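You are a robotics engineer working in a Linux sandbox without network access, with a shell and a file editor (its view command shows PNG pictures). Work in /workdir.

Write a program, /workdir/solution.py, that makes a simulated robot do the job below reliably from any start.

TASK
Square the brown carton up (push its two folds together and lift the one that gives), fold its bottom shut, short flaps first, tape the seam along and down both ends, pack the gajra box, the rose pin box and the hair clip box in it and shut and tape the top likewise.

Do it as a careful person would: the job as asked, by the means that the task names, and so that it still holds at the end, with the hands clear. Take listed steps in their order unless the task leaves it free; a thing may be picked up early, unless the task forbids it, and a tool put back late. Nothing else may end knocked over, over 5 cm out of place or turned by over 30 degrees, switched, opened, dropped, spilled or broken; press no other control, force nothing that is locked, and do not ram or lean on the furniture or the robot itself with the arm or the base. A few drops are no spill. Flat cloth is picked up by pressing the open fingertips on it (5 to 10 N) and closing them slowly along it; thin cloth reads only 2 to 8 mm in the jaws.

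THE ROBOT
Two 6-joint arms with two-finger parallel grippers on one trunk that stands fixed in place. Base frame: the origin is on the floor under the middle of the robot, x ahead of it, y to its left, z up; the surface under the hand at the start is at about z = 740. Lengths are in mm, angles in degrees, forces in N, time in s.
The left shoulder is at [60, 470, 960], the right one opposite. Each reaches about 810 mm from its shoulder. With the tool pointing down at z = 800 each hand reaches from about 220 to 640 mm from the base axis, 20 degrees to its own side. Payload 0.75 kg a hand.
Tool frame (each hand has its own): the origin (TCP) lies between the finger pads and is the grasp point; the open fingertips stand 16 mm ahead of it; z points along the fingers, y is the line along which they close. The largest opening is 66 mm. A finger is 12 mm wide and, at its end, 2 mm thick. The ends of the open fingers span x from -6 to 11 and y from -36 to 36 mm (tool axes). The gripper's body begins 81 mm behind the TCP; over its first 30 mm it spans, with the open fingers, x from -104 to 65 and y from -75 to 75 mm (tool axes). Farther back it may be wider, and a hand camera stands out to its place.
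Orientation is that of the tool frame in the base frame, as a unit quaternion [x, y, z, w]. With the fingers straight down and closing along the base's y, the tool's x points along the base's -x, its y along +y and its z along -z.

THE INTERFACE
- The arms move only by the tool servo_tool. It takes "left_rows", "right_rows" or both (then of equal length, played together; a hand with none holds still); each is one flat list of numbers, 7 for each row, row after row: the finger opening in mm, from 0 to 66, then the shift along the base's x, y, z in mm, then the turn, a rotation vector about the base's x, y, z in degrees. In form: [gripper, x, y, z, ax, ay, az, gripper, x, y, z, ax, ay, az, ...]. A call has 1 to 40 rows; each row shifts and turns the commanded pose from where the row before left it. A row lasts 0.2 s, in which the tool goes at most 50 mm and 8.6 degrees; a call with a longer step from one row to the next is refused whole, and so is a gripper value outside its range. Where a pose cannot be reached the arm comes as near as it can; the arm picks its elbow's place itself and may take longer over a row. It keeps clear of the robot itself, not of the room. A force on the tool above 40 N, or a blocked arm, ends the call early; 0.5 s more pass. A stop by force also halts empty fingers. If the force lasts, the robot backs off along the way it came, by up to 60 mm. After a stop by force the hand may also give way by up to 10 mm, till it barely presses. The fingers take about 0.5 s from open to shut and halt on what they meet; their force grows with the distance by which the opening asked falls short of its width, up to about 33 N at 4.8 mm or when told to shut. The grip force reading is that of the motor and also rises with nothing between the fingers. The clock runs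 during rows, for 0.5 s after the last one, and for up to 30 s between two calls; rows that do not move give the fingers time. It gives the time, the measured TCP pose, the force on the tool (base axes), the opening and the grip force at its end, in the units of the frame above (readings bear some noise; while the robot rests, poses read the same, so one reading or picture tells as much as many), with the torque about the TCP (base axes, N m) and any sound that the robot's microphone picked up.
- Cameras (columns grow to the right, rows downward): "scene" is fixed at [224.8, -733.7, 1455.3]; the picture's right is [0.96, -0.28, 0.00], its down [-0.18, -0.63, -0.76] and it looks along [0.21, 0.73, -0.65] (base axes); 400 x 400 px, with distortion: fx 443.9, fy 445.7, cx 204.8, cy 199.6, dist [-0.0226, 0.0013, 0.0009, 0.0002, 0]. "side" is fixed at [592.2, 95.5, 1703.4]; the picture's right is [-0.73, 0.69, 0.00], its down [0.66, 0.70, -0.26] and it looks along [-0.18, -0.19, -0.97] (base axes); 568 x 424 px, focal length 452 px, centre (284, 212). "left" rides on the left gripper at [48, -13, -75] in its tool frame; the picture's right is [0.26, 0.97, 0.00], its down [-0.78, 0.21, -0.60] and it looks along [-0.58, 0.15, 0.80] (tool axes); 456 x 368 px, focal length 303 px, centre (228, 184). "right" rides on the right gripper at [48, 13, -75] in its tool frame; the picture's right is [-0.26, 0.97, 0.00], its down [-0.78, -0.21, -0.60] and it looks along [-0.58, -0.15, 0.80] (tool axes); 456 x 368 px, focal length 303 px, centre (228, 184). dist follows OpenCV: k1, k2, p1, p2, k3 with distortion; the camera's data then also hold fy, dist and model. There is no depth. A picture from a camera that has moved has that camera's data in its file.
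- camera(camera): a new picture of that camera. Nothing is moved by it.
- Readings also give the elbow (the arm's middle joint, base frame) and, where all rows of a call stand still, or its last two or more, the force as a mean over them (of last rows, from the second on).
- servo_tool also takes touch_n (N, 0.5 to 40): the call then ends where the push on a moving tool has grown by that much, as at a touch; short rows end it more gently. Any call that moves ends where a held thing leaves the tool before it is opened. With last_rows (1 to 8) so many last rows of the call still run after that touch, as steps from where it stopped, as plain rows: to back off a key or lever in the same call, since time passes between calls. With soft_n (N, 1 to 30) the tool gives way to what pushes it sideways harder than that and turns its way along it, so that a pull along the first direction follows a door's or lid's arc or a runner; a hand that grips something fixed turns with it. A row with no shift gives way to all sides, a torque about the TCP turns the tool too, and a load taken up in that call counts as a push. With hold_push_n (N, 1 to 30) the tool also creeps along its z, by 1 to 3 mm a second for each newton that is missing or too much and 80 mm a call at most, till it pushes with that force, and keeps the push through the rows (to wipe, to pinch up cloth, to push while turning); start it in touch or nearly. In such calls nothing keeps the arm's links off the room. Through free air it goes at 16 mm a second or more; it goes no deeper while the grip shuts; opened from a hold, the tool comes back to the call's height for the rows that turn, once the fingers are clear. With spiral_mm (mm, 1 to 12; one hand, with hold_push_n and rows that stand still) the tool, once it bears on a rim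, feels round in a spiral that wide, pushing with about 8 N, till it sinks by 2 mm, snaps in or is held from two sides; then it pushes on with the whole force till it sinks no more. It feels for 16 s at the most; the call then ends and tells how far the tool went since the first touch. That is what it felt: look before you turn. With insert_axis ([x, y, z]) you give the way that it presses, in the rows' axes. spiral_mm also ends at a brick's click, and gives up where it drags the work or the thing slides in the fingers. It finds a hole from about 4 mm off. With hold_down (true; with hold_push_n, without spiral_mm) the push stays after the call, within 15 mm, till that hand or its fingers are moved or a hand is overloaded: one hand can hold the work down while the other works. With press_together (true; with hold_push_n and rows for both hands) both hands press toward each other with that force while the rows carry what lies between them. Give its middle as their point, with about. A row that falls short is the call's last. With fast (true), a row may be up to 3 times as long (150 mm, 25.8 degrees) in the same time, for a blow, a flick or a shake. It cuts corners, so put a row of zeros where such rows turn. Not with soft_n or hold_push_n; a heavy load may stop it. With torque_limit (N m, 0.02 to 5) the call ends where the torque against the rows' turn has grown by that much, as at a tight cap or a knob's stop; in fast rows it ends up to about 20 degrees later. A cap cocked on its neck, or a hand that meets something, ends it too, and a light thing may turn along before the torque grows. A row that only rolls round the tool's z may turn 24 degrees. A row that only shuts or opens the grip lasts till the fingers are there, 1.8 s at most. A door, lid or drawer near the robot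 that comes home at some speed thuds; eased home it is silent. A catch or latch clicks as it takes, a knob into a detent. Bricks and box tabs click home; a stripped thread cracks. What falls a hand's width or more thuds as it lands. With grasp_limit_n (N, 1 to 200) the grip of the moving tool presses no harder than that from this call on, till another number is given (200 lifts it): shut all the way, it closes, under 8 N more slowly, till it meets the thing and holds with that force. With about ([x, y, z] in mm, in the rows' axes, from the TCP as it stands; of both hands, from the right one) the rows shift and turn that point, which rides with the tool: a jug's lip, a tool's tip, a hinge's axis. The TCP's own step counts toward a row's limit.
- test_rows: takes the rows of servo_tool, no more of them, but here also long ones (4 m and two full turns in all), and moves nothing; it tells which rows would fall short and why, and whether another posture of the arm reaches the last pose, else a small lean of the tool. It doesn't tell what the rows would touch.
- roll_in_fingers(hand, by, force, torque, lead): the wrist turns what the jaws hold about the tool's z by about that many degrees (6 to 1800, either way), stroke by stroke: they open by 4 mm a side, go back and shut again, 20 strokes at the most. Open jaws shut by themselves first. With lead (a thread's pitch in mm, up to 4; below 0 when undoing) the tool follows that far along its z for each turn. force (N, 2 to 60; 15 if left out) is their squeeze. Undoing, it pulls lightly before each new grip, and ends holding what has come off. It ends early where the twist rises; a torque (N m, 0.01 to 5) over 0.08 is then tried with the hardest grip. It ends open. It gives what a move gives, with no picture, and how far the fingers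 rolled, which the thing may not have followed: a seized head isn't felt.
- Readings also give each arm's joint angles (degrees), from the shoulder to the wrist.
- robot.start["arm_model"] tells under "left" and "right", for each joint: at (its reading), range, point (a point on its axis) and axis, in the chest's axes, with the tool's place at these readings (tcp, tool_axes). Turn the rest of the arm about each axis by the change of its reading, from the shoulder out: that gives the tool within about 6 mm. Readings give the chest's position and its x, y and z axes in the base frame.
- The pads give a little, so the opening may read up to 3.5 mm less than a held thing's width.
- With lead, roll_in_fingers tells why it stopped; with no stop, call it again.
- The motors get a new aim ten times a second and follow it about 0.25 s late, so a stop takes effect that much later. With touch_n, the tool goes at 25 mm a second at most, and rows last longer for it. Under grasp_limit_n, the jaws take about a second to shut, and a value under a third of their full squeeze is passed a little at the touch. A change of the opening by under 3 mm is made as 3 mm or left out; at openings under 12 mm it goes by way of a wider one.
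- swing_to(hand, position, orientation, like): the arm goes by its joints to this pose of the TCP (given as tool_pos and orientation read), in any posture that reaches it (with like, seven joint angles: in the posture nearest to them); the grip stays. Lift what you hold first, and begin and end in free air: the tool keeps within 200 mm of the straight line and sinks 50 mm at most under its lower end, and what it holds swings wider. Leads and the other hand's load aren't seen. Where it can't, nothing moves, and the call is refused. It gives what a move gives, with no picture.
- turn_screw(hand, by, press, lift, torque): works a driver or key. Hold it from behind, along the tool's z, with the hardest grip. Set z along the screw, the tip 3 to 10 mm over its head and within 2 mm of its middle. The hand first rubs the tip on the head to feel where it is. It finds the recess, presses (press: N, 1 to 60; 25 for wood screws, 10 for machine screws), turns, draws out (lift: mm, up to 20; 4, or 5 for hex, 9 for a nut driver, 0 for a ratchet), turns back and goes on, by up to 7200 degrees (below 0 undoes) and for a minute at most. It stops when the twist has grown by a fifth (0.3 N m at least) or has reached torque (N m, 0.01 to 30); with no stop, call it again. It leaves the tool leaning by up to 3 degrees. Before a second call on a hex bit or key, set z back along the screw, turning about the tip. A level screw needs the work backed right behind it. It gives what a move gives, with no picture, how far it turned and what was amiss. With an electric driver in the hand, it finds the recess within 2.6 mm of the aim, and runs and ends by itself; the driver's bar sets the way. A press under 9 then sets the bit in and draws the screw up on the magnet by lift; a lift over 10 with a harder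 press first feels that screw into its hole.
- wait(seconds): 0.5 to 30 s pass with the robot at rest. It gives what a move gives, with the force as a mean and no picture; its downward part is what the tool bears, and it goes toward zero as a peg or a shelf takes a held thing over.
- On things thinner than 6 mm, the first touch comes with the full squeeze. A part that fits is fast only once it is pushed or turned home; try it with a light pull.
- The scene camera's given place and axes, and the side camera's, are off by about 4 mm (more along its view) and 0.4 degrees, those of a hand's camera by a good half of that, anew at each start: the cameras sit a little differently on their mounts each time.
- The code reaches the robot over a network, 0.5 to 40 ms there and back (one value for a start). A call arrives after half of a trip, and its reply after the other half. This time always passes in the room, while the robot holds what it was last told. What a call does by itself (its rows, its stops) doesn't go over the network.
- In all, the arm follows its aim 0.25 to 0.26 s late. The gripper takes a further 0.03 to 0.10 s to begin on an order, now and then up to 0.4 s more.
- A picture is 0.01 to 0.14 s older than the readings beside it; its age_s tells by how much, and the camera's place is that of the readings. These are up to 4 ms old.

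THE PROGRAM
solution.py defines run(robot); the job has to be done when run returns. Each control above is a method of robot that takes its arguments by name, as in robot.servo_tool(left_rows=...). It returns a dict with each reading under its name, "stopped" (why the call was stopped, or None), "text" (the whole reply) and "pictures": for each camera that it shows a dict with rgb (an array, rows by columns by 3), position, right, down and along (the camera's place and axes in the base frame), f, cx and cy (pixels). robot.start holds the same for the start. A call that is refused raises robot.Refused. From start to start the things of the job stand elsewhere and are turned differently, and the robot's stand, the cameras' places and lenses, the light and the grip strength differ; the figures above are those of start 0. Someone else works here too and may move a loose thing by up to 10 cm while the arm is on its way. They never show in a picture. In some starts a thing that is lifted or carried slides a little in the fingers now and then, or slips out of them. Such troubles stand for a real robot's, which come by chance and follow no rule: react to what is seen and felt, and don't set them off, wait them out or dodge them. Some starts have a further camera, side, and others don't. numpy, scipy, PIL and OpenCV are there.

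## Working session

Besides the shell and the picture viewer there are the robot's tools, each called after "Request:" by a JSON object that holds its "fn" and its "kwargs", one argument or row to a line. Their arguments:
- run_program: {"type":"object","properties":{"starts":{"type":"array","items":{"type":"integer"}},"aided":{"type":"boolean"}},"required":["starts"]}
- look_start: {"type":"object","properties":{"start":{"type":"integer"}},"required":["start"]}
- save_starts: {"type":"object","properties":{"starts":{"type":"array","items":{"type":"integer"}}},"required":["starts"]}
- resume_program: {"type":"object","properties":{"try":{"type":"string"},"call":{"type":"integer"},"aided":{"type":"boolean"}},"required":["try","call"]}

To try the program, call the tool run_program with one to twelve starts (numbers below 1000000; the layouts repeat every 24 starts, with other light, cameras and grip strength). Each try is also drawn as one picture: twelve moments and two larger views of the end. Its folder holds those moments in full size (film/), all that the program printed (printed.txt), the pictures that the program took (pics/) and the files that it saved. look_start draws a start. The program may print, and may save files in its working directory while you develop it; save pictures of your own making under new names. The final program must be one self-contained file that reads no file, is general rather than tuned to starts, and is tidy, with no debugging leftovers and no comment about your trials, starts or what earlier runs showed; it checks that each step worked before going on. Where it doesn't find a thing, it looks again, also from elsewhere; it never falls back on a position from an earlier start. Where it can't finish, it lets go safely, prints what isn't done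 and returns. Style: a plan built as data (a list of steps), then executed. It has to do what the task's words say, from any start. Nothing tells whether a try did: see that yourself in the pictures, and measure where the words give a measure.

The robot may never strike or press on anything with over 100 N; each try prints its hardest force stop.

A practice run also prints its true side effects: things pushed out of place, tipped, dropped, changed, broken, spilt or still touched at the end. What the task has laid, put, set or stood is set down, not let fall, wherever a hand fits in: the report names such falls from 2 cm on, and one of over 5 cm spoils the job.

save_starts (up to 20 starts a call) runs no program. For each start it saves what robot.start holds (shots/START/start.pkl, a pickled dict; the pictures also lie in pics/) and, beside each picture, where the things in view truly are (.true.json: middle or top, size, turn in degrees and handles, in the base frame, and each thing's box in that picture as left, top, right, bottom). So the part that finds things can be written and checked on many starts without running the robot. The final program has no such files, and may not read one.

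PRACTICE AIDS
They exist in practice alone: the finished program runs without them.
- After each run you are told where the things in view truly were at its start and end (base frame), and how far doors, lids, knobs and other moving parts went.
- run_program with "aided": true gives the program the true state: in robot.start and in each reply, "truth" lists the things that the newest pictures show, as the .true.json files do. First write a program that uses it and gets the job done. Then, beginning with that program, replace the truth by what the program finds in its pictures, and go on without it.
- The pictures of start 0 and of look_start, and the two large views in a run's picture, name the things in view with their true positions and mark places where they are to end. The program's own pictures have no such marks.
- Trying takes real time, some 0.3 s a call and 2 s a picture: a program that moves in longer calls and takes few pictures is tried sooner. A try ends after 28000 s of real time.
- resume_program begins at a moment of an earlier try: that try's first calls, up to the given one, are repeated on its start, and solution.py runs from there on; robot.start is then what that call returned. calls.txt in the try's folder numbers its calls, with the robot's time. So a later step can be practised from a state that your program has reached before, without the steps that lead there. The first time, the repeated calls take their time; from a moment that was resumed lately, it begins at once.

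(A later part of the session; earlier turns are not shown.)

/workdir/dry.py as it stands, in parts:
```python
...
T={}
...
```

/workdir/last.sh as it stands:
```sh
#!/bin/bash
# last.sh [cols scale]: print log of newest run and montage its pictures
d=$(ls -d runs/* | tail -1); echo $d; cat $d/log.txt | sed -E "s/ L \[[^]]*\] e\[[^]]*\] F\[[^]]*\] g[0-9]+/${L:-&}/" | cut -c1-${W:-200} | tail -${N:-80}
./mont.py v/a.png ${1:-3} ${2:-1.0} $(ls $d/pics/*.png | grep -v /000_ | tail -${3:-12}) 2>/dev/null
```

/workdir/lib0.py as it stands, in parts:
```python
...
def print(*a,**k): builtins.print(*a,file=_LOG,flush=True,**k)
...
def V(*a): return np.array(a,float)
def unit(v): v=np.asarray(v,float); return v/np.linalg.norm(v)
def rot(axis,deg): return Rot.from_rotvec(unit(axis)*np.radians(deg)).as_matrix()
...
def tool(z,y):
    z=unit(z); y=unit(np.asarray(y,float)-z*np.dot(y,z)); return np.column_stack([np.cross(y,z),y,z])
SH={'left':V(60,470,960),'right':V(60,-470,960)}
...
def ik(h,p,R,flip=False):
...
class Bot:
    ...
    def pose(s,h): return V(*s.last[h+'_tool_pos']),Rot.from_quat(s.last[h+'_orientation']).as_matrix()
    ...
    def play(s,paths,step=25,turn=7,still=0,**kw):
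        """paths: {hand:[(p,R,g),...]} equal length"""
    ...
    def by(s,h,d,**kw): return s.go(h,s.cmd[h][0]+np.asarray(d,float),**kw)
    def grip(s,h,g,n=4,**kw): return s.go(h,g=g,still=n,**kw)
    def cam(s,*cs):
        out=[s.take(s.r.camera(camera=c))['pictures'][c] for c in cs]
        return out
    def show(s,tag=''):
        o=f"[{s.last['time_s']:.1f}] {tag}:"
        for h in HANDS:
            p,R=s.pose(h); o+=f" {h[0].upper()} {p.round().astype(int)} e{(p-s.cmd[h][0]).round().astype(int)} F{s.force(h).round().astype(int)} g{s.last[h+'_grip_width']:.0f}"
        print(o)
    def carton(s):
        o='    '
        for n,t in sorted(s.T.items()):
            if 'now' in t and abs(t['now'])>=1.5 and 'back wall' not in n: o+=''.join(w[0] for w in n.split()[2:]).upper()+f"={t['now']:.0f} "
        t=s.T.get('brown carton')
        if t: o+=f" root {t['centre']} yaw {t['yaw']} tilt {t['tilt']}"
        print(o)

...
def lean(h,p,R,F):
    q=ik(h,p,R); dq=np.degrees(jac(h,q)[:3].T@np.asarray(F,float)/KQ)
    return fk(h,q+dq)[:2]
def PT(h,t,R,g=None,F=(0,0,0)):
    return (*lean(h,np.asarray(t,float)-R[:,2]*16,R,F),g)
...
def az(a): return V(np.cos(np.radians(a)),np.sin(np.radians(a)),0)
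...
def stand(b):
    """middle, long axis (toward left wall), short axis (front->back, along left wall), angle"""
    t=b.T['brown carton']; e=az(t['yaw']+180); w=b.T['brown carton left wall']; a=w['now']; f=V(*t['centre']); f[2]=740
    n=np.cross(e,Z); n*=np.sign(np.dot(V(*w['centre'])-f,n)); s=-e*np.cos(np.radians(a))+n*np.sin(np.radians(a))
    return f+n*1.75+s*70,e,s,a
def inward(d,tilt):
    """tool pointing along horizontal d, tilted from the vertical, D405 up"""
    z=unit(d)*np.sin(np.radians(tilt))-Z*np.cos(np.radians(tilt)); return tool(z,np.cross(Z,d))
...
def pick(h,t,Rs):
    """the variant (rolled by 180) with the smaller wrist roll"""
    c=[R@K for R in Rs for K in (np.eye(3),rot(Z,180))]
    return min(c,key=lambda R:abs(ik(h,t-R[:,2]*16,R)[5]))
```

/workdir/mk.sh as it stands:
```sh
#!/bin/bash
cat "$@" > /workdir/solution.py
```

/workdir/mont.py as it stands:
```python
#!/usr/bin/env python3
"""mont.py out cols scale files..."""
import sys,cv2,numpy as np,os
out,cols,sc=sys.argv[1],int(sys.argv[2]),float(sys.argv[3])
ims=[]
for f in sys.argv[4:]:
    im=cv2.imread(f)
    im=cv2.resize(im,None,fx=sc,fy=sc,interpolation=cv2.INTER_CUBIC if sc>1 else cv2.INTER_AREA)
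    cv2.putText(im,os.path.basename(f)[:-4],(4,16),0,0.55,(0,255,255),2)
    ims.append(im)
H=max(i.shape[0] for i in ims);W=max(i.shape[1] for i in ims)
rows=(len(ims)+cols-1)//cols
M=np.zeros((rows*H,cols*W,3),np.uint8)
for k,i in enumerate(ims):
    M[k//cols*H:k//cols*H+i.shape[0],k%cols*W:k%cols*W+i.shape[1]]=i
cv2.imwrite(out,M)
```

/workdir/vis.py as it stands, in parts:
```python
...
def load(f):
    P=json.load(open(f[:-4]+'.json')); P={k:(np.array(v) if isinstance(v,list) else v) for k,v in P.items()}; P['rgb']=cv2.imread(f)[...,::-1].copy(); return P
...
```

```bash
cd /workdir && L=" " ./last.sh 3 0.8 3
```

```text
runs/032_start12
[194.9] up:  R [ 422  -69 1021] e[  1   5 -14] F[4 5 1] g40
    LW=64 RW=64  root [318.0, -161.0, 856.0] yaw -38.0 tilt 90
[ 382.2 -129.3  740. ] [-0.8  0.6  0. ] [ 0.9  0.4 -0. ] 63.7
[204.5] pinch:  R [ 457 -190  949] e[-4  2  1] F[0 0 2] g2
    LW=65 RBF=4 RW=65  root [319.0, -165.0, 857.0] yaw -38.0 tilt 90
[206.2] fold 10:  R [ 454 -185  946] e[-4 -1 -1] F[-3 -3  0] g3
    BBF=-3 LW=65 RBF=12 RW=65  root [319.0, -167.0, 857.0] yaw -38.0 tilt 90
[207.9] fold 20:  R [ 450 -175  946] e[-4  2  0] F[-3 -3  1] g3
    BBF=-6 LW=64 RBF=19 RW=64  root [319.0, -165.0, 858.0] yaw -37.0 tilt 90
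[209.6] fold 30:  R [ 446 -169  943] e[-4  1  1] F[-3 -3  2] g3
    BBF=-10 LW=64 RBF=26 RW=64  root [319.0, -163.0, 860.0] yaw -37.0 tilt 91
[211.3] fold 40:  R [ 444 -164  938] e[-3 -1  1] F[-3 -4  3] g3
    BBF=-14 BTF=4 LW=67 RBF=35 RW=67  root [321.0, -161.0, 862.0] yaw -39.0 tilt 92
[213.1] fold 50:  R [ 442 -158  934] e[-3 -1  3] F[-3 -4  5] g3
    BBF=-17 BTF=8 LW=70 RBF=44 RW=70  root [323.0, -158.0, 865.0] yaw -41.0 tilt 93
[214.8] fold 60:  R [ 440 -155  928] e[-2 -3  4] F[-4 -6  7] g4
    BBF=-20 BTF=13 LW=73 RBF=53 RW=73  root [326.0, -155.0, 867.0] yaw -45.0 tilt 94
    BBF=-6 LW=70 RBF=20 RW=70  root [312.0, -112.0, 856.0] yaw -48.0 tilt 90
```

View /workdir/v/a.png

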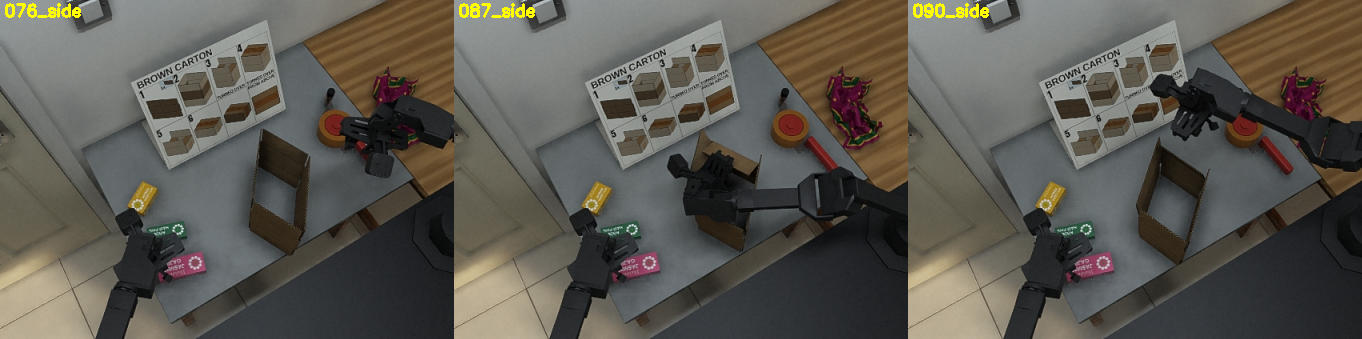

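```bash
cd /workdir
cat >> flap.py <<'E'
def holdat(b,P,nB,R0,n0,lift=22):
    """carry the pinched carton so that its held wall faces nB, fingertips at P"""
    p0=b.cmd['right'][0]+b.cmd['right'][1][:,2]*16; a0=b.nB; a1=nB; path=[]
    m0=p0-az(a0)*72; m1=P-az(a1)*72; n=int(abs(a1-a0)//20)+1
    for f in np.linspace(0,1,n+1):
        a=a0+(a1-a0)*f; path.append(PT('right',m0+(m1-m0)*f+az(a)*72+Z*lift,rot(Z,a-n0)@R0))
    b.play({'right':path+[PT('right',P,rot(Z,a1-n0)@R0)]},step=15,turn=6,still=2); b.nB=nB; b.show('held'); b.carton()
def push(b,h,H,o,pre=45,end=104,r=48,tilt=50,F=4,stages=([0],[15,30],[45,60],[75,90])):
    R=inward(-o,tilt)
    def fp(A,F=0,off=0,r=r):
        a=np.radians(A); n=o*np.cos(a)+Z*np.sin(a)
        return PT(h,H+r*(Z*np.cos(a)-o*np.sin(a))+(7+off)*n,R,0,-n*F)
    b.play({h:[fp(0,0,pre+30),fp(0,0,pre)]},still=1)
    for AA in (*stages,[end]):
        b.play({h:[fp(A,F) for A in AA]},step=6,still=2); b.show(f'fold {AA[-1]}'); b.carton()
    b.cam('side')
    b.play({h:[fp(90,0,20,r-10),PT(h,H+o*40+Z*50,R),PT(h,H+o*110+Z*70,R)]},step=15); b.carton()
E
cat > e13.py <<'E'
def run(robot):
    b=Bot(robot); b.cam('side'); R0=tool(-Z,az(50)*np.sign(b.pose('right')[1][:,1]@az(50))); b.nB=50; b.g['right']=0
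    b.cmd['right']=(V(420,-75,911),R0) if 0 else b.cmd['right']
    m=V(365,-90,897)
    def hinge(name,d):
        t=b.T['brown carton back wall']; nB=az(b.nB); e=rot(Z,90)@nB; c=V(*t['centre']); c[2]=898
        return c-nB*(1.75+d)+e*(100 if name=='left' else -100)
    holdat(b,m+az(0)*72,0,R0,50); b.cam('side'); print(b.T['brown carton back wall'],b.pose('right')[0])
    push(b,'left',hinge('left',45),az(90))
    holdat(b,m+az(-180)*72,-180,R0,50); b.cam('side'); print(b.T['brown carton back wall'],b.pose('right')[0])
    push(b,'left',hinge('right',50),az(90),pre=20)
    holdat(b,m+az(-105)*72,-105,R0,50); b.cam('side'); print(b.T['brown carton back wall'],b.pose('right')[0])
    c=V(*b.T['brown carton back wall']['centre']); c[2]=902
    push(b,'left',c+az(75)*141.75,az(75),pre=20,end=96,F=6); b.cam('side','scene')
E
./mk.sh lib0.py flap.py e13.py; ./dry.py 30 8 | tail
```

```text
dry ok 33 calls
```

Request:
{"fn": "resume_program", "kwargs": {
  "try": "030_start12",
  "call": 47,
  "aided": true
}}

```text
start 12: the program ran to its end; ended at 254 s after 33 calls; force stops 0; side effects: carton back is still touched; carton back bottom is still touched; picture: runs/033_start12/film.png
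truly, at the start (base frame, mm): brown carton middle [443.0, -66.0, 742.0], turned -90.0 degrees; gajra box middle [363.0, 180.0, 758.0], turned 73.0 degrees; brown carton inside top [403.0, -66.0, 813.0], turned -90.0 degrees; rose pin box middle [469.0, 170.0, 755.0], turned 72.0 degrees; hair clip box middle [594.0, 182.0, 757.0], turned -57.0 degrees; brown carton back bottom flap middle [362.0, -206.0, 751.0], turned to 0.0 degrees (shut 90.0, open 0.0); brown carton front bottom flap middle [362.0, -66.0, 742.0], turned to 0.0 degrees (shut 90.0, open 0.0); brown carton left bottom flap middle [366.0, -36.0, 748.0], turned to 0.0 degrees (shut 90.0, open 0.0); brown carton back wall middle [443.0, -206.0, 751.0], turned to 178.0 degrees (shut 90.0, open 0.0); brown carton left wall middle [443.0, -36.0, 748.0], turned to 2.0 degrees (shut 90.0, open 0.0); brown carton back top flap middle [524.0, -206.0, 751.0], turned to 0.0 degrees (shut 90.0, open 0.0); brown carton front top flap middle [524.0, -66.0, 742.0], turned to 0.0 degrees (shut 90.0, open 0.0); brown carton left top flap middle [520.0, -36.0, 748.0], turned to 0.0 degrees (shut 90.0, open 0.0); red tape gun middle [462.0, -437.0, 769.0], turned 2.0 degrees
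truly, at the end (base frame, mm): brown carton middle [445.0, -77.0, 856.0], turned 168.0 degrees; gajra box middle [363.0, 180.0, 758.0], turned 73.0 degrees; brown carton inside top [430.0, -147.0, 896.0], turned 168.0 degrees; rose pin box middle [469.0, 170.0, 755.0], turned 72.0 degrees; hair clip box middle [594.0, 182.0, 757.0], turned -57.0 degrees; brown carton back bottom flap middle [323.0, -150.0, 938.0], turned to 1.2 degrees (shut 90.0, open 0.0); brown carton back wall middle [323.0, -151.0, 856.0], turned to 137.8 degrees (shut 90.0, open 0.0); brown carton right bottom flap middle [286.0, -92.0, 934.0], turned to 1.1 degrees (shut 90.0, open 0.0); brown carton right wall middle [285.0, -91.0, 856.0], turned to 42.2 degrees (shut 90.0, open 0.0); brown carton front bottom flap middle [445.0, -77.0, 938.0], turned to 1.2 degrees (shut 90.0, open 0.0); brown carton back top flap middle [323.0, -151.0, 775.0], turned to -0.7 degrees (shut 90.0, open 0.0); brown carton left bottom flap middle [483.0, -136.0, 934.0], turned to -0.2 degrees (shut 90.0, open 0.0); brown carton right top flap middle [285.0, -91.0, 779.0], turned to -0.4 degrees (shut 90.0, open 0.0); brown carton left wall middle [483.0, -136.0, 856.0], turned to 42.2 degrees (shut 90.0, open 0.0); brown carton front top flap middle [445.0, -75.0, 775.0], turned to -2.2 degrees (shut 90.0, open 0.0); brown carton left top flap middle [483.0, -137.0, 779.0], turned to -1.4 degrees (shut 90.0, open 0.0)
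truly, parts that move: brown carton back bottom flap turns from 90 (shut) to 0 (open) degrees: 0 at the start, -0.1 to 1.7 on the way, 1.2 at the end; brown carton front bottom flap turns from 90 (shut) to 0 (open) degrees: 0 at the start, 0 to 4.2 on the way, 1.2 at the end; brown carton left bottom flap turns from 90 (shut) to 0 (open) degrees: 0 at the start, -0.2 to 5.7 on the way, -0.2 at the end; brown carton back wall turns from 90 (shut) to 0 (open) degrees: 178 at the start, 45 to 178 on the way, 137.8 at the end; brown carton left wall turns from 90 (shut) to 0 (open) degrees: 2 at the start, 2 to 135 on the way, 42.2 at the end; brown carton back top flap turns from 90 (shut) to 0 (open) degrees: 0 at the start, -0.7 to 8.4 on the way, -0.7 at the end; brown carton front top flap turns from 90 (shut) to 0 (open) degrees: 0 at the start, -2.4 to 2.7 on the way, -2.2 at the end; brown carton left top flap turns from 90 (shut) to 0 (open) degrees: 0 at the start, -3.9 to 0 on the way, -1.4 at the end
```

```bash
cd /workdir && W=170 ./last.sh 3 0.8 7 | sed "s/.*'centre': \(\[[^]]*\]\).*/   wall \1/"
```

```text
runs/033_start12
[193.9] held: L [344 241 950] e[0 0 0] F[ 2 -2  0] g0 R [430 -88 912] e[-7  2 -1] F[ 2 -2 13] g3
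    BBF=2 BTF=7 LW=64 RW=64  root [297.0, -53.0, 865.0] yaw -87.0 tilt 94
   wall [430.0, -107.0, 856.0]
[200.9] fold 0: L [380  13 955] e[ 6  9 -4] F[-2  4  0] g0 R [430 -88 912] e[-7  2 -1] F[ 1 -1 11] g3
    BBF=2 BTF=7 LBF=3 LW=83 RW=83  root [287.0, -98.0, 864.0] yaw -87.0 tilt 94
[202.9] fold 30: L [379  -9 946] e[ 5  9 -5] F[-3  6  0] g0 R [430 -88 912] e[-7  2 -1] F[ 2 -1 10] g3
    BTF=8 LBF=6 LW=108 RW=108  root [296.0, -157.0, 863.0] yaw -87.0 tilt 93
[205.0] fold 60: L [379 -27 926] e[ 2  8 -6] F[-5  8  1] g0 R [431 -89 912] e[-6  1 -2] F[ 3 -2 10] g3
    BTF=8 LBF=4 LTF=-2 LW=125 RW=125  root [318.0, -193.0, 862.0] yaw -87.0 tilt 93
[207.1] fold 90: L [384 -36 914] e[2 4 9] F[-5  9  9] g0 R [433 -89 911] e[-4  1 -2] F[ 4 -1  7] g3
    BTF=8 LTF=-4 LW=134 RW=134  root [333.0, -210.0, 862.0] yaw -88.0 tilt 93
[208.6] fold 104: L [386 -38 914] e[ 2  0 20] F[-6  8 15] g0 R [434 -91 911] e[-3 -1 -2] F[5 1 5] g3
    BTF=8 LTF=-4 LW=135 RW=135  root [336.0, -212.0, 862.0] yaw -88.0 tilt 94
    BTF=8 LTF=-2 LW=88 RW=88  root [289.0, -109.0, 864.0] yaw -88.0 tilt 93
[219.7] held: L [385 115 972] e[ 2  0 -6] F[ 2 -2 -1] g0 R [283 -84 912] e[-10   6  -1] F[ 0 -1  6] g3
    LW=88 RW=88  root [431.0, -69.0, 859.0] yaw 93.0 tilt 91
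   wall [287.0, -72.0, 856.0]
[223.3] fold 0: L [333  47 957] e[ 2  7 -1] F[-2  2  1] g0 R [283 -84 912] e[-10   6  -1] F[ 0 -1  7] g3
    LW=88 RW=88  root [431.0, -69.0, 859.0] yaw 93.0 tilt 91
[225.2] fold 30: L [336  26 949] e[ 4  8 -3] F[-1  3  0] g0 R [283 -84 912] e[-10   6  -1] F[ 0 -1  6] g3
    LW=65 RW=65  root [421.0, -123.0, 859.0] yaw 93.0 tilt 91
[227.3] fold 60: L [340  11 930] e[ 7 10 -3] F[-1  4  0] g0 R [283 -84 912] e[-10   6  -1] F[-1 -2  7] g3
    LW=54 RW=54  root [409.0, -148.0, 858.0] yaw 93.0 tilt 91
[229.4] fold 90: L [343   4 908] e[6 9 1] F[0 2 1] g0 R [283 -84 912] e[-10   6  -1] F[ 0 -1  7] g3
    LW=50 RW=50  root [404.0, -155.0, 858.0] yaw 93.0 tilt 91
[231.0] fold 104: L [345   2 898] e[6 6 2] F[1 1 1] g0 R [283 -84 912] e[-10   6  -1] F[ 0 -2  7] g3
    LW=50 RW=50  root [403.0, -156.0, 858.0] yaw 93.0 tilt 91
    LW=70 RW=70  root [425.0, -111.0, 860.0] yaw 93.0 tilt 92
[239.2] held: L [340 150 977] e[ 1 -1 -2] F[ 2 -2 -1] g0 R [ 333 -151  912] e[-13   8  -1] F[0 0 9] g3
    FTF=3 LW=69 RW=69  root [400.0, -30.0, 856.0] yaw 168.0 tilt 90
   wall [323.0, -151.0, 856.0]
[243.8] fold 0: L [351  -2 961] e[ 6  8 -3] F[-2  3  0] g0 R [ 333 -151  912] e[-13   8  -1] F[-1 -2 10] g3
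    FTF=3 LW=69 RW=69  root [400.0, -30.0, 856.0] yaw 168.0 tilt 90
[245.6] fold 30: L [348 -22 951] e[ 8  8 -2] F[-2  5  0] g0 R [ 333 -151  912] e[-13   8  -1] F[-1 -1  9] g3
    FBF=4 LW=54 RW=54  root [429.0, -55.0, 856.0] yaw 168.0 tilt 90
[247.7] fold 60: L [345 -36 930] e[ 4  7 -2] F[-2  3  0] g0 R [ 333 -151  912] e[-13   8  -1] F[-1  0 10] g3
    LW=46 RW=46  root [440.0, -69.0, 856.0] yaw 168.0 tilt 90
[249.8] fold 90: L [349 -42 916] e[ 0  2 11] F[-4  4  8] g0 R [ 334 -151  912] e[-13   9  -1] F[0 0 6] g3
    FTF=-2 LW=43 RW=43  root [444.0, -76.0, 856.0] yaw 168.0 tilt 90
[250.9] fold 96: L [350 -43 915] e[-1  0 15] F[-2  3  9] g0 R [ 334 -151  912] e[-13   9  -1] F[0 0 8] g3
    FTF=-2 LW=42 RW=42  root [445.0, -77.0, 856.0] yaw 168.0 tilt 90
    FTF=-2 LW=42 RW=42  root [445.0, -77.0, 856.0] yaw 168.0 tilt 90
```

View /workdir/v/a.png

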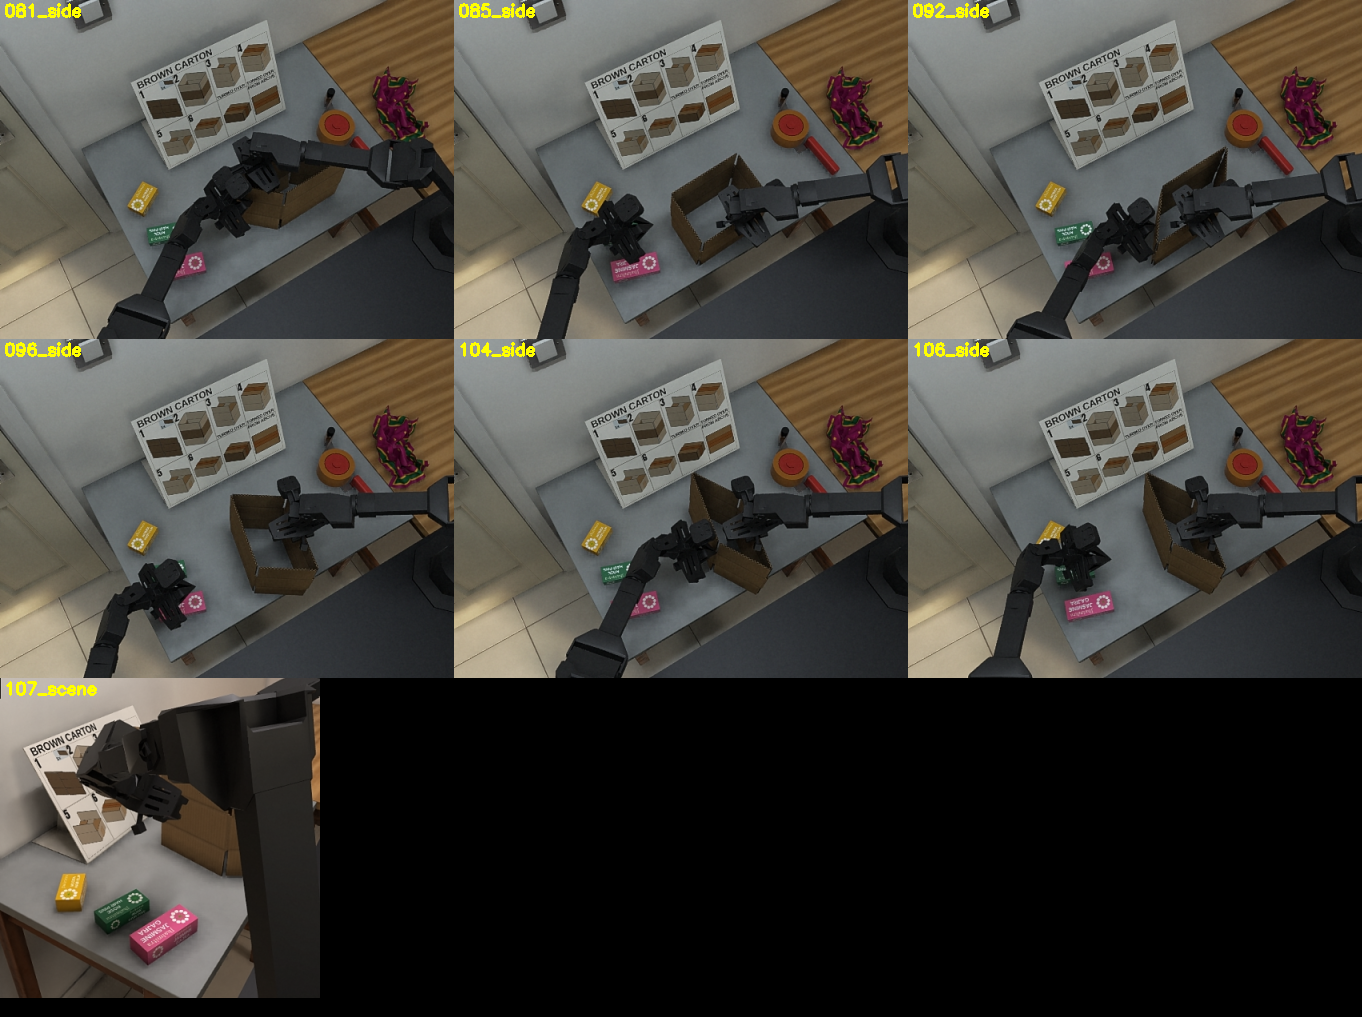

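```bash
cd /workdir; sed -n 47,61p runs/033_start12/calls.txt | tr '\n' ';'; cat >> flap.py <<'E'
def away(b,h):
    p,R=b.cmd[h]; d=unit((SH[h]-p)*[1,1,0]); b.play({h:[(p+Z*55,R),(p+Z*125,rot(np.cross(Z,d),15)@R)]},step=15)
def pinchfold(b,h,H,o,angles,r=40):
    ax=np.cross(o,Z); R0=pick(h,H+Z*r,[tool(-Z,o)])
    def fp(A,rr=r,g=None): K=rot(ax,A); return PT(h,H+K@(Z*rr+o*1.75),K@R0,g)
    b.play({h:[fp(0,105,50),fp(0,r,50)]},step=15,still=2); b.grip(h,0); b.show('pinch'); b.carton()
    for A in angles:
        b.play({h:[fp(A-5),fp(A)]},step=6,turn=4,still=2); b.show(f'fold {A}'); b.carton()
    b.cam('side'); b.grip(h,30,3); b.carton(); b.play({h:[fp(A-10,105)]},step=10); b.carton(); b.play({h:[fp(A-30,130)]}); b.carton()
def press(b,h,H,o,AA,r=50):
    R=pick(h,H+Z*r,[tool(-Z,np.cross(Z,o))])
    def fp(A,F=0,off=0):
        a=np.radians(A); n=o*np.cos(a)+Z*np.sin(a)
        return PT(h,H+r*(Z*np.cos(a)-o*np.sin(a))+(5+off)*n,R,0,-n*F)
    p=fp(AA[0],0,15); b.play({h:[(p[0]+Z*60,*p[1:]),p]},still=2)
    for A in AA: b.play({h:[fp(A-5,3),fp(A,3)]},step=5,still=2); b.show(f'press {A}'); b.carton()
    b.cam('side'); b.by(h,Z*110,step=15); b.carton()
def shortflap(b,name):
    t=b.T[f'brown carton {name} bottom flap']; H=V(*t['pivot']); o=np.cross(V(*t['axis']),Z); m=stand(b)[0]; o=unit(o)*np.sign(o@(H-m)); return H,o
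E
cat > e14.py <<'E'
def run(robot):
    b=Bot(robot); b.cam('side'); R0=tool(-Z,X*np.sign(b.pose('right')[1][:,1]@X)); b.nB=0; b.g['right']=0
    b.by('left',V(0,120,50))
    holdat(b,V(360,-105,897)+az(50)*72,50,R0,0); b.grip('right',40,2); away(b,'right'); b.cam('side'); b.carton()
    H,o=shortflap(b,'left'); print(H,o)
    pinchfold(b,'right',H,o,[15,30,45,58]); b.cam('side')
    H,o=shortflap(b,'left'); print(H,o)
    press(b,'right',H,o,[40,55,70,85,105]); b.cam('side')
E
./mk.sh lib0.py flap.py e14.py; ./dry.py 33 7 | tail
```

```text
47 190.4 s servo_tool;48 190.4 s camera;49 193.9 s servo_tool;50 193.9 s camera;51 198.0 s servo_tool;52 200.9 s servo_tool;53 202.9 s servo_tool;54 205.0 s servo_tool;55 207.1 s servo_tool;56 208.6 s servo_tool;57 208.6 s camera;58 211.9 s servo_tool;59 219.7 s servo_tool;60 219.7 s camera;61 221.4 s servo_tool;Traceback (most recent call last):
  File "/workdir/./dry.py", line 25, in <module>
    f=Fake(); G['run'](f); builtins.print('dry ok',f.n,'calls')
              ~~~~~~~~^^^
  File "<string>", line 231, in run
  File "<string>", line 212, in pinchfold
  File "<string>", line 211, in fp
  File "<string>", line 121, in PT
  File "<string>", line 118, in lean
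  File "<string>", line 111, in jac
  File "<string>", line 20, in fk
TypeError: 'NoneType' object is not subscriptable
```

```bash
cd /workdir && python3 - <<'E'
s=open('lib0.py').read()
s=s.replace("    q=ik(h,p,R); dq=np.degrees(jac","    q=ik(h,p,R)\n    if q is None: print('   NO IK',h,p); return p,R\n    dq=np.degrees(jac")
s=s.replace("key=lambda R:abs(ik(h,t-R[:,2]*16,R)[5]))","key=lambda R:abs(ik(h,SH[h]+(t-SH[h])*.85,R)[5]))")
open('lib0.py','w').write(s)
E
./mk.sh lib0.py flap.py e14.py
```

```text
(no output)
```

Request:
{"fn": "resume_program", "kwargs": {
  "try": "033_start12",
  "call": 58,
  "aided": true
}}

```text
start 12: the program ran to its end; ended at 254 s after 26 calls; force stops 0; side effects: none; picture: runs/034_start12/film.png
truly, at the start (base frame, mm): brown carton middle [443.0, -66.0, 742.0], turned -90.0 degrees; gajra box middle [363.0, 180.0, 758.0], turned 73.0 degrees; brown carton inside top [403.0, -66.0, 813.0], turned -90.0 degrees; rose pin box middle [469.0, 170.0, 755.0], turned 72.0 degrees; hair clip box middle [594.0, 182.0, 757.0], turned -57.0 degrees; brown carton back bottom flap middle [362.0, -206.0, 751.0], turned to 0.0 degrees (shut 90.0, open 0.0); brown carton front bottom flap middle [362.0, -66.0, 742.0], turned to 0.0 degrees (shut 90.0, open 0.0); brown carton left bottom flap middle [366.0, -36.0, 748.0], turned to 0.0 degrees (shut 90.0, open 0.0); brown carton back wall middle [443.0, -206.0, 751.0], turned to 178.0 degrees (shut 90.0, open 0.0); brown carton left wall middle [443.0, -36.0, 748.0], turned to 2.0 degrees (shut 90.0, open 0.0); brown carton back top flap middle [524.0, -206.0, 751.0], turned to 0.0 degrees (shut 90.0, open 0.0); brown carton front top flap middle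 [524.0, -66.0, 742.0], turned to 0.0 degrees (shut 90.0, open 0.0); brown carton left top flap middle [520.0, -36.0, 748.0], turned to 0.0 degrees (shut 90.0, open 0.0); red tape gun middle [462.0, -437.0, 769.0], turned 2.0 degrees
truly, at the end (base frame, mm): brown carton middle [376.0, -230.0, 856.0], turned -32.0 degrees; gajra box middle [363.0, 180.0, 758.0], turned 73.0 degrees; rose pin box middle [469.0, 170.0, 755.0], turned 72.0 degrees; hair clip box middle [594.0, 182.0, 757.0], turned -57.0 degrees; brown carton left bottom flap middle [344.0, -127.0, 931.0], turned to 23.7 degrees (shut 90.0, open 0.0); brown carton left wall middle [333.0, -118.0, 856.0], turned to 85.0 degrees (shut 90.0, open 0.0); brown carton front bottom flap middle [375.0, -231.0, 938.0], turned to -1.4 degrees (shut 90.0, open 0.0); brown carton back bottom flap middle [462.0, -115.0, 938.0], turned to -0.5 degrees (shut 90.0, open 0.0); brown carton back wall middle [462.0, -115.0, 856.0], turned to 95.0 degrees (shut 90.0, open 0.0); brown carton left top flap middle [332.0, -118.0, 779.0], turned to -1.4 degrees (shut 90.0, open 0.0); brown carton right bottom flap middle [505.0, -226.0, 934.0], turned to 1.4 degrees (shut 90.0, open 0.0); brown carton right wall middle [505.0, -227.0, 856.0], turned to 85.0 degrees (shut 90.0, open 0.0); brown carton back top flap middle [462.0, -116.0, 775.0], turned to 0.6 degrees (shut 90.0, open 0.0); brown carton right top flap middle [505.0, -227.0, 779.0], turned to -0.4 degrees (shut 90.0, open 0.0); red tape gun middle [462.0, -437.0, 769.0], turned 2.0 degrees; carton leaflet middle [742.0, -136.0, 873.0], turned -90.0 degrees
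truly, parts that move: brown carton back bottom flap turns from 90 (shut) to 0 (open) degrees: 0 at the start, -1.2 to 1.7 on the way, -0.5 at the end; brown carton front bottom flap turns from 90 (shut) to 0 (open) degrees: 0 at the start, -1.9 to 0.2 on the way, -1.4 at the end; brown carton left bottom flap turns from 90 (shut) to 0 (open) degrees: 0 at the start, -2.1 to 50.2 on the way, 23.7 at the end; brown carton back wall turns from 90 (shut) to 0 (open) degrees: 178 at the start, 45 to 178 on the way, 95 at the end; brown carton left wall turns from 90 (shut) to 0 (open) degrees: 2 at the start, 2 to 135 on the way, 85 at the end; brown carton back top flap turns from 90 (shut) to 0 (open) degrees: 0 at the start, 0 to 8.4 on the way, 0.6 at the end; brown carton front top flap turns from 90 (shut) to 0 (open) degrees: 0 at the start, -3.4 to 2.8 on the way, 0.9 at the end; brown carton left top flap turns from 90 (shut) to 0 (open) degrees: 0 at the start, -3.9 to 0 on the way, -1.4 at the end
```

```bash
cd /workdir && L=" " ./last.sh 3 0.7 5
```

```text
runs/034_start12
[217.2] held:  R [399 -41 913] e[-7  9  0] F[ 2  2 10] g3
    BTF=2 LW=87 RW=87  root [315.0, -162.0, 864.0] yaw -39.0 tilt 93
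    LW=87 RW=87  root [309.0, -168.0, 856.0] yaw -39.0 tilt 90
[279. -51. 898.] [-0.7  0.7 -0. ]
[227.4] pinch:  R [271 -44 946] e[-7  5 -8] F[0 0 0] g2
    LBF=-2 LW=86 RW=86  root [312.0, -167.0, 858.0] yaw -37.0 tilt 90
[229.3] fold 15:  R [282 -52 948] e[-6  8 -5] F[2 3 7] g2
    FTF=2 LBF=12 LW=86 RW=86  root [312.0, -167.0, 858.0] yaw -37.0 tilt 90
[231.3] fold 30:  R [293 -62 946] e[-6  7 -1] F[2 1 5] g3
    FTF=2 LBF=25 LW=84 RW=84  root [313.0, -166.0, 857.0] yaw -35.0 tilt 90
[233.2] fold 45:  R [301 -67 939] e[-6 10  1] F[2 1 6] g2
    FBF=-2 FTF=3 LBF=43 LW=84 RW=84  root [311.0, -165.0, 858.0] yaw -35.0 tilt 90
[234.9] fold 58:  R [310 -72 937] e[-4 11  8] F[-1 -1 14] g3
    FBF=-2 LBF=50 LW=85 RW=85  root [310.0, -166.0, 858.0] yaw -36.0 tilt 90
    FBF=-2 LBF=33 LW=88 RW=88  root [316.0, -173.0, 856.0] yaw -35.0 tilt 90
    FBF=-2 LBF=24 LW=86 RW=86  root [336.0, -194.0, 856.0] yaw -35.0 tilt 90
    FBF=-2 LBF=24 LW=85 RW=85  root [337.0, -194.0, 856.0] yaw -35.0 tilt 90
[299. -80. 898.] [-0.8  0.6 -0. ]
[246.0] press 40:  R [317 -95 948] e[-12  10  -5] F[0 1 1] g0
    FBF=-2 LBF=24 LW=85 RW=85  root [356.0, -213.0, 856.0] yaw -33.0 tilt 90
[247.5] press 55:  R [322 -99 940] e[-12  11  -3] F[0 1 1] g0
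    FBF=-2 LBF=25 LW=85 RW=85  root [364.0, -220.0, 856.0] yaw -33.0 tilt 90
[249.0] press 70:  R [ 325 -102  929] e[-12  10  -4] F[0 1 1] g0
    LBF=24 LW=85 RW=85  root [372.0, -227.0, 856.0] yaw -33.0 tilt 90
[250.5] press 85:  R [ 325 -104  916] e[-12  10  -4] F[0 1 1] g0
    LBF=24 LW=85 RW=85  root [376.0, -230.0, 856.0] yaw -33.0 tilt 90
[252.2] press 105:  R [328 -99 915] e[-5 12 12] F[-1 -1 18] g0
    BTF=5 FTF=-3 LBF=24 LW=85 RW=85  root [379.0, -225.0, 857.0] yaw -33.0 tilt 90
    LBF=24 LW=85 RW=85  root [376.0, -230.0, 856.0] yaw -32.0 tilt 90
```

```bash
cd /workdir && for r in 022 023 024 025 026; do echo $r: $(grep -o '[LRFB]BF=[-0-9]*' runs/${r}_start12/log.txt | tr '\n' ' ' | cut -c1-420); done
```

```text
022: LBF=13 RBF=36 RBF=35 RBF=35 LBF=2 RBF=45 LBF=2 RBF=35 LBF=2 RBF=35
023: LBF=3 RBF=4 LBF=8 RBF=11 LBF=9 RBF=21 LBF=13 RBF=35
024: RBF=2 RBF=22 RBF=22 RBF=24 RBF=21 RBF=18
025:
026: BBF=3 BBF=3 BBF=2 BBF=2 BBF=2 BBF=2 BBF=2 BBF=2 BBF=2
```

View /workdir/v/a.png

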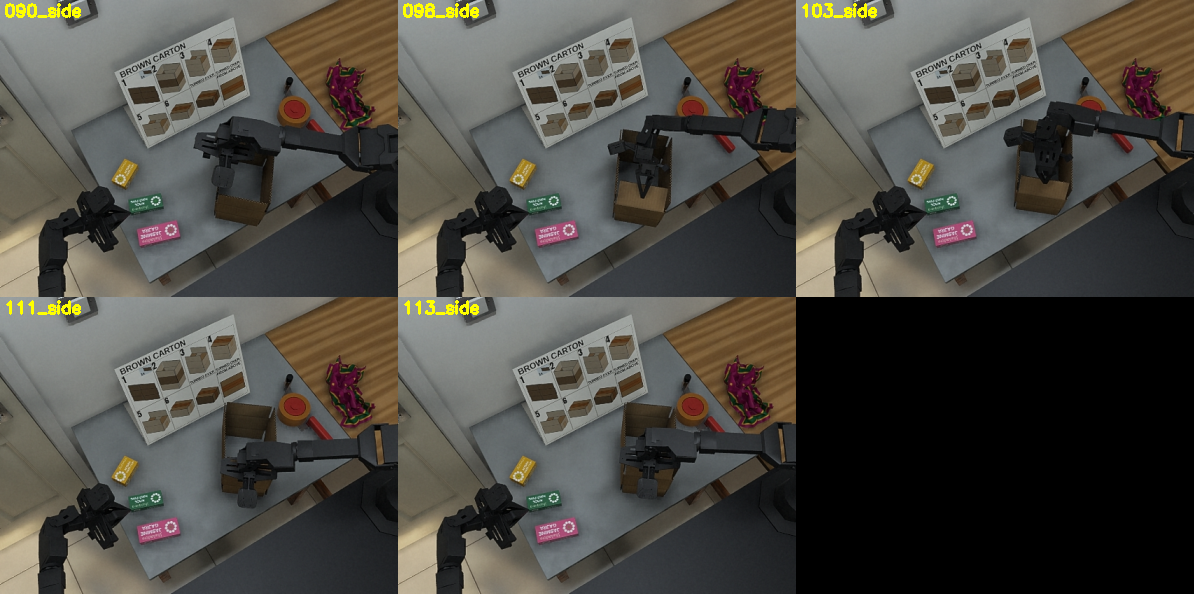

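```bash
cd /workdir && tail -12 runs/022_start12/log.txt | cut -c1-170; echo; tail -8 runs/024_start12/log.txt | cut -c1-170; python3 -c "
import json;d=json.load(open('shots/12/pics/000_side.true.json'))
for t in (d if isinstance(d,list) else d['things']):
    if 'flap' in t['name'] or 'gun' in t['name']: print(t)" | cut -c1-420 | tail -2
```

```text
    LW=90 RW=90  root [314.0, 23.0, 856.0] yaw -138.0 tilt 90
[236.0] fold 45: L [441  40 950] e[28 20 -3] F[8 1 4] g0 R [300 -85 953] e[-8 -6  0] F[-4 -5  2] g0
    LBF=13 LW=88 RBF=36 RW=88  root [317.0, 25.0, 856.0] yaw -138.0 tilt 90
[238.5] fold 90: L [406  11 924] e[6 3 7] F[0 0 1] g0 R [317 -69 920] e[-5 -3  2] F[-1 -1  1] g0
    LW=87 RBF=35 RW=87  root [271.0, -16.0, 856.0] yaw -134.0 tilt 90
[241.8] fold 20: L [428  32 960] e[ 0 -2 -3] F[-3  3 -1] g0 R [294 -94 960] e[ 1 -2 -4] F[2 3 0] g0
    LW=86 RBF=35 RW=87  root [271.0, -16.0, 856.0] yaw -134.0 tilt 90
[246.8] fold 130: L [407  10 896] e[ 1 -4 13] F[0 0 7] g0 R [317 -72 893] e[1 0 9] F[2 1 5] g0
    LBF=2 LW=86 RBF=45 RW=87  root [270.0, -17.0, 856.0] yaw -133.0 tilt 90
[250.9] fold 45: L [412  21 937] e[ -1   0 -16] F[ 0 -1 -2] g0 R [310 -81 948] e[ 2 -3 -5] F[ 2  3 -1] g0
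    FTF=2 LBF=2 LW=86 RBF=35 RW=87  root [269.0, -15.0, 856.0] yaw -133.0 tilt 90
    FTF=2 LBF=2 LW=86 RBF=35 RW=87  root [269.0, -15.0, 856.0] yaw -133.0 tilt 90

    LW=90 RBF=22 RW=90  root [314.0, 23.0, 856.0] yaw -138.0 tilt 90
[239.7] fold 45: L [ 334  259 1007] e[ 4 -1  7] F[ 2 -1  0] g0 R [314 -76 939] e[ 0 -2 -5] F[3 4 2] g0
    LW=85 RBF=22 RW=85  root [349.0, 57.0, 856.0] yaw -135.0 tilt 90
[241.8] fold 75: L [ 334  259 1007] e[ 4 -1  7] F[ 3 -1  0] g0 R [323 -71 920] e[ 1 -4 -6] F[2 3 1] g0
    LW=84 RBF=24 RW=84  root [354.0, 61.0, 856.0] yaw -135.0 tilt 90
[243.9] fold 105: L [ 334  259 1007] e[ 4 -1  7] F[ 2 -1  0] g0 R [324 -70 900] e[ 1 -5  1] F[1 1 2] g0
    LW=84 RBF=21 RW=84  root [360.0, 65.0, 856.0] yaw -133.0 tilt 90
    LW=84 RBF=18 RW=84  root [360.0, 65.0, 856.0] yaw -133.0 tilt 90
{'name': 'brown carton left top flap', 'centre': [520.0, -36.0, 748.0], 'handles': [[548.0, -36.0, 748.0]], 'moves': 'turns', 'axis': [0.0, 1.0, -0.03], 'pivot': [485.0, -36.0, 748.0], 'now': 0.0, 'shut_open': [90.0, 0.0], 'box': [245, 206, 309, 258]}
{'name': 'red tape gun', 'centre': [462.0, -437.0, 769.0], 'size': [307.0, 125.0, 58.0], 'yaw': 2.0, 'tilt': 0, 'foot_top_z': [740.0, 798.0], 'handles': [[369.0, -458.0, 769.0]], 'box': [395, 110, 482, 219]}
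```

```bash
cd /workdir; python3 - <<'E'
s=open('flap.py').read()
s=s.replace("F=4,stages=([0],[15,30],[45,60],[75,90])):\n    R=inward(-o,tilt)","F=4,stages=([0],[15,30],[45,60],[75,90]),skew=0):\n    R=inward(rot(Z,skew)@-o,tilt)")
open('flap.py','w').write(s)
E
cat > e15.py <<'E'
def run(robot):
    b=Bot(robot); b.cam('side'); b.g['right']=0; b.nB=0
    def hinge(name,d):
        t=b.T['brown carton back wall']; nB=az(b.nB); e=rot(Z,90)@nB; c=V(*t['centre']); c[2]=898
        return c-nB*(1.75+d)+e*(100 if name=='left' else -100)
    print(hinge('left',0),b.T['brown carton left bottom flap'])
    push(b,'left',hinge('left',22),az(90),pre=20,skew=20,F=2,stages=([0],[8],[16],[24],[32],[45],[60],[75],[90]))
    b.cam('side'); b.carton()
E
./mk.sh lib0.py flap.py e15.py; ./dry.py 33 7 | tail -3
```

```text
dry ok 15 calls
```

Request:
{"fn": "resume_program", "kwargs": {
  "try": "033_start12",
  "call": 58,
  "aided": true
}}

```text
start 12: the program ran to its end; ended at 231 s after 15 calls; force stops 0; side effects: carton back is still touched; carton back bottom is still touched; picture: runs/035_start12/film.png
truly, at the start (base frame, mm): brown carton middle [443.0, -66.0, 742.0], turned -90.0 degrees; gajra box middle [363.0, 180.0, 758.0], turned 73.0 degrees; brown carton inside top [403.0, -66.0, 813.0], turned -90.0 degrees; rose pin box middle [469.0, 170.0, 755.0], turned 72.0 degrees; hair clip box middle [594.0, 182.0, 757.0], turned -57.0 degrees; brown carton back bottom flap middle [362.0, -206.0, 751.0], turned to 0.0 degrees (shut 90.0, open 0.0); brown carton front bottom flap middle [362.0, -66.0, 742.0], turned to 0.0 degrees (shut 90.0, open 0.0); brown carton left bottom flap middle [366.0, -36.0, 748.0], turned to 0.0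 degrees (shut 90.0, open 0.0); brown carton back wall middle [443.0, -206.0, 751.0], turned to 178.0 degrees (shut 90.0, open 0.0); brown carton left wall middle [443.0, -36.0, 748.0], turned to 2.0 degrees (shut 90.0, open 0.0); brown carton back top flap middle [524.0, -206.0, 751.0], turned to 0.0 degrees (shut 90.0, open 0.0); brown carton front top flap middle [524.0, -66.0, 742.0], turned to 0.0 degrees (shut 90.0, open 0.0); brown carton left top flap middle [520.0, -36.0, 748.0], turned to 0.0 degrees (shut 90.0, open 0.0); red tape gun middle [462.0, -437.0, 769.0], turned 2.0 degrees
truly, at the end (base frame, mm): brown carton middle [293.0, -117.0, 858.0], turned -89.0 degrees; gajra box middle [363.0, 180.0, 758.0], turned 73.0 degrees; brown carton inside top [365.0, -116.0, 897.0], turned -89.0 degrees; rose pin box middle [469.0, 170.0, 755.0], turned 72.0 degrees; hair clip box middle [594.0, 182.0, 757.0], turned -57.0 degrees; brown carton back bottom flap middle [437.0, -112.0, 937.0], turned to 0.9 degrees (shut 90.0, open 0.0); brown carton back wall middle [436.0, -112.0, 856.0], turned to 89.1 degrees (shut 90.0, open 0.0); brown carton left bottom flap middle [364.0, -14.0, 935.0], turned to 1.4 degrees (shut 90.0, open 0.0); brown carton left wall middle [362.0, -13.0, 857.0], turned to 90.9 degrees (shut 90.0, open 0.0); brown carton back top flap middle [430.0, -112.0, 775.0], turned to 7.4 degrees (shut 90.0, open 0.0); brown carton right bottom flap middle [368.0, -215.0, 935.0], turned to 1.4 degrees (shut 90.0, open 0.0); brown carton front bottom flap middle [294.0, -117.0, 940.0], turned to 0.2 degrees (shut 90.0, open 0.0); brown carton right wall middle [367.0, -216.0, 857.0], turned to 90.9 degrees (shut 90.0, open 0.0); brown carton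 left top flap middle [361.0, -12.0, 780.0], turned to -1.4 degrees (shut 90.0, open 0.0); brown carton right top flap middle [365.0, -217.0, 780.0], turned to -0.4 degrees (shut 90.0, open 0.0); brown carton front top flap middle [292.0, -117.0, 777.0], turned to 1.1 degrees (shut 90.0, open 0.0)
truly, parts that move: brown carton back bottom flap turns from 90 (shut) to 0 (open) degrees: 0 at the start, -2.9 to 1.1 on the way, 0.9 at the end; brown carton front bottom flap turns from 90 (shut) to 0 (open) degrees: 0 at the start, 0 to 0.2 on the way, 0.2 at the end; brown carton left bottom flap turns from 90 (shut) to 0 (open) degrees: 0 at the start, 0 to 8.3 on the way, 1.4 at the end; brown carton back wall turns from 90 (shut) to 0 (open) degrees: 178 at the start, 45 to 178 on the way, 89.1 at the end; brown carton left wall turns from 90 (shut) to 0 (open) degrees: 2 at the start, 2 to 135 on the way, 90.9 at the end; brown carton back top flap turns from 90 (shut) to 0 (open) degrees: 0 at the start, 0 to 10.5 on the way, 7.4 at the end; brown carton front top flap turns from 90 (shut) to 0 (open) degrees: 0 at the start, 0 to 1.1 on the way, 1.1 at the end; brown carton left top flap turns from 90 (shut) to 0 (open) degrees: 0 at the start, -5.3 to 0 on the way, -1.4 at the end
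```

```bash
cd /workdir && ./last.sh 3 0.7 5
```

```text
runs/035_start12
[431.2  -9.  898. ] {'name': 'brown carton left bottom flap', 'centre': [362.0, -8.0, 937.0], 'handles': [[386.0, -9.0, 963.0]], 'moves': 'turns', 'axis': [1.0, 0.0, -0.06], 'pivot': [360.0, -7.0, 901
[215.6] fold 0: L [400  12 960] e[0 7 3] F[-2  3  0] g0 R [433 -91 911] e[0 0 0] F[ 1 -2 12] g3
    BTF=8 LTF=-2 LW=88 RW=88  root [289.0, -109.0, 864.0] yaw -88.0 tilt 93
[216.9] fold 8: L [402   7 959] e[2 9 2] F[-2  3  0] g0 R [433 -91 911] e[0 0 0] F[ 1 -3 11] g3
    BTF=8 LBF=3 LTF=-2 LW=88 RW=88  root [289.0, -109.0, 864.0] yaw -88.0 tilt 93
[218.2] fold 16: L [402   3 959] e[ 2 11  3] F[-2  4  0] g0 R [432 -91 911] e[0 0 0] F[ 1 -3 11] g3
    BTF=8 LBF=6 LTF=-2 LW=93 RW=93  root [290.0, -122.0, 864.0] yaw -88.0 tilt 93
[219.5] fold 24: L [403  -3 955] e[ 3 11  1] F[-2  6  1] g0 R [432 -91 911] e[0 0 0] F[ 1 -3 10] g3
    BTF=8 LBF=8 LTF=-2 LW=102 RW=102  root [293.0, -142.0, 863.0] yaw -88.0 tilt 93
[220.8] fold 32: L [405  -6 952] e[ 5 14  0] F[-4  9  1] g0 R [433 -91 911] e[0 0 0] F[ 2 -2  9] g3
    BTF=8 LBF=8 LW=110 RW=110  root [299.0, -161.0, 863.0] yaw -88.0 tilt 93
[222.2] fold 45: L [397 -22 944] e[-3  7  0] F[-5  8  1] g0 R [434 -92 911] e[ 1 -1  0] F[ 2 -3  8] g3
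    BBF=-3 BTF=10 LBF=8 LTF=-3 LW=125 RW=125  root [318.0, -194.0, 860.0] yaw -89.0 tilt 92
[223.7] fold 60: L [394 -32 933] e[-7  5 -1] F[-6  7  1] g0 R [434 -92 911] e[ 1 -1  0] F[ 3 -2  9] g3
    BBF=-3 BTF=10 LBF=6 LTF=-5 LW=135 RW=135  root [334.0, -211.0, 859.0] yaw -89.0 tilt 92
[225.2] fold 75: L [392 -38 920] e[-11   4  -3] F[-7  8  2] g0 R [438 -95 911] e[ 5 -4  0] F[ 4 -3  5] g3
    BBF=-2 BTF=10 LBF=5 LTF=-5 LW=135 RW=135  root [337.0, -213.0, 860.0] yaw -89.0 tilt 93
[226.7] fold 90: L [393 -40 910] e[-11   4  -1] F[-8  9  3] g0 R [440 -97 911] e[ 7 -6  0] F[ 5 -4  5] g3
    BTF=9 LBF=2 LTF=-4 LW=135 RW=135  root [338.0, -215.0, 861.0] yaw -90.0 tilt 93
[228.0] fold 104: L [396 -43 909] e[-10   0  10] F[-9 10  8] g0 R [ 442 -100  911] e[10 -9  0] F[ 5 -5  5] g3
    BTF=10 LTF=-5 LW=135 RW=135  root [341.0, -218.0, 860.0] yaw -90.0 tilt 93
    BTF=7 LW=91 RW=91  root [293.0, -117.0, 858.0] yaw -89.0 tilt 91
    BTF=7 LW=91 RW=91  root [293.0, -117.0, 858.0] yaw -89.0 tilt 91
```

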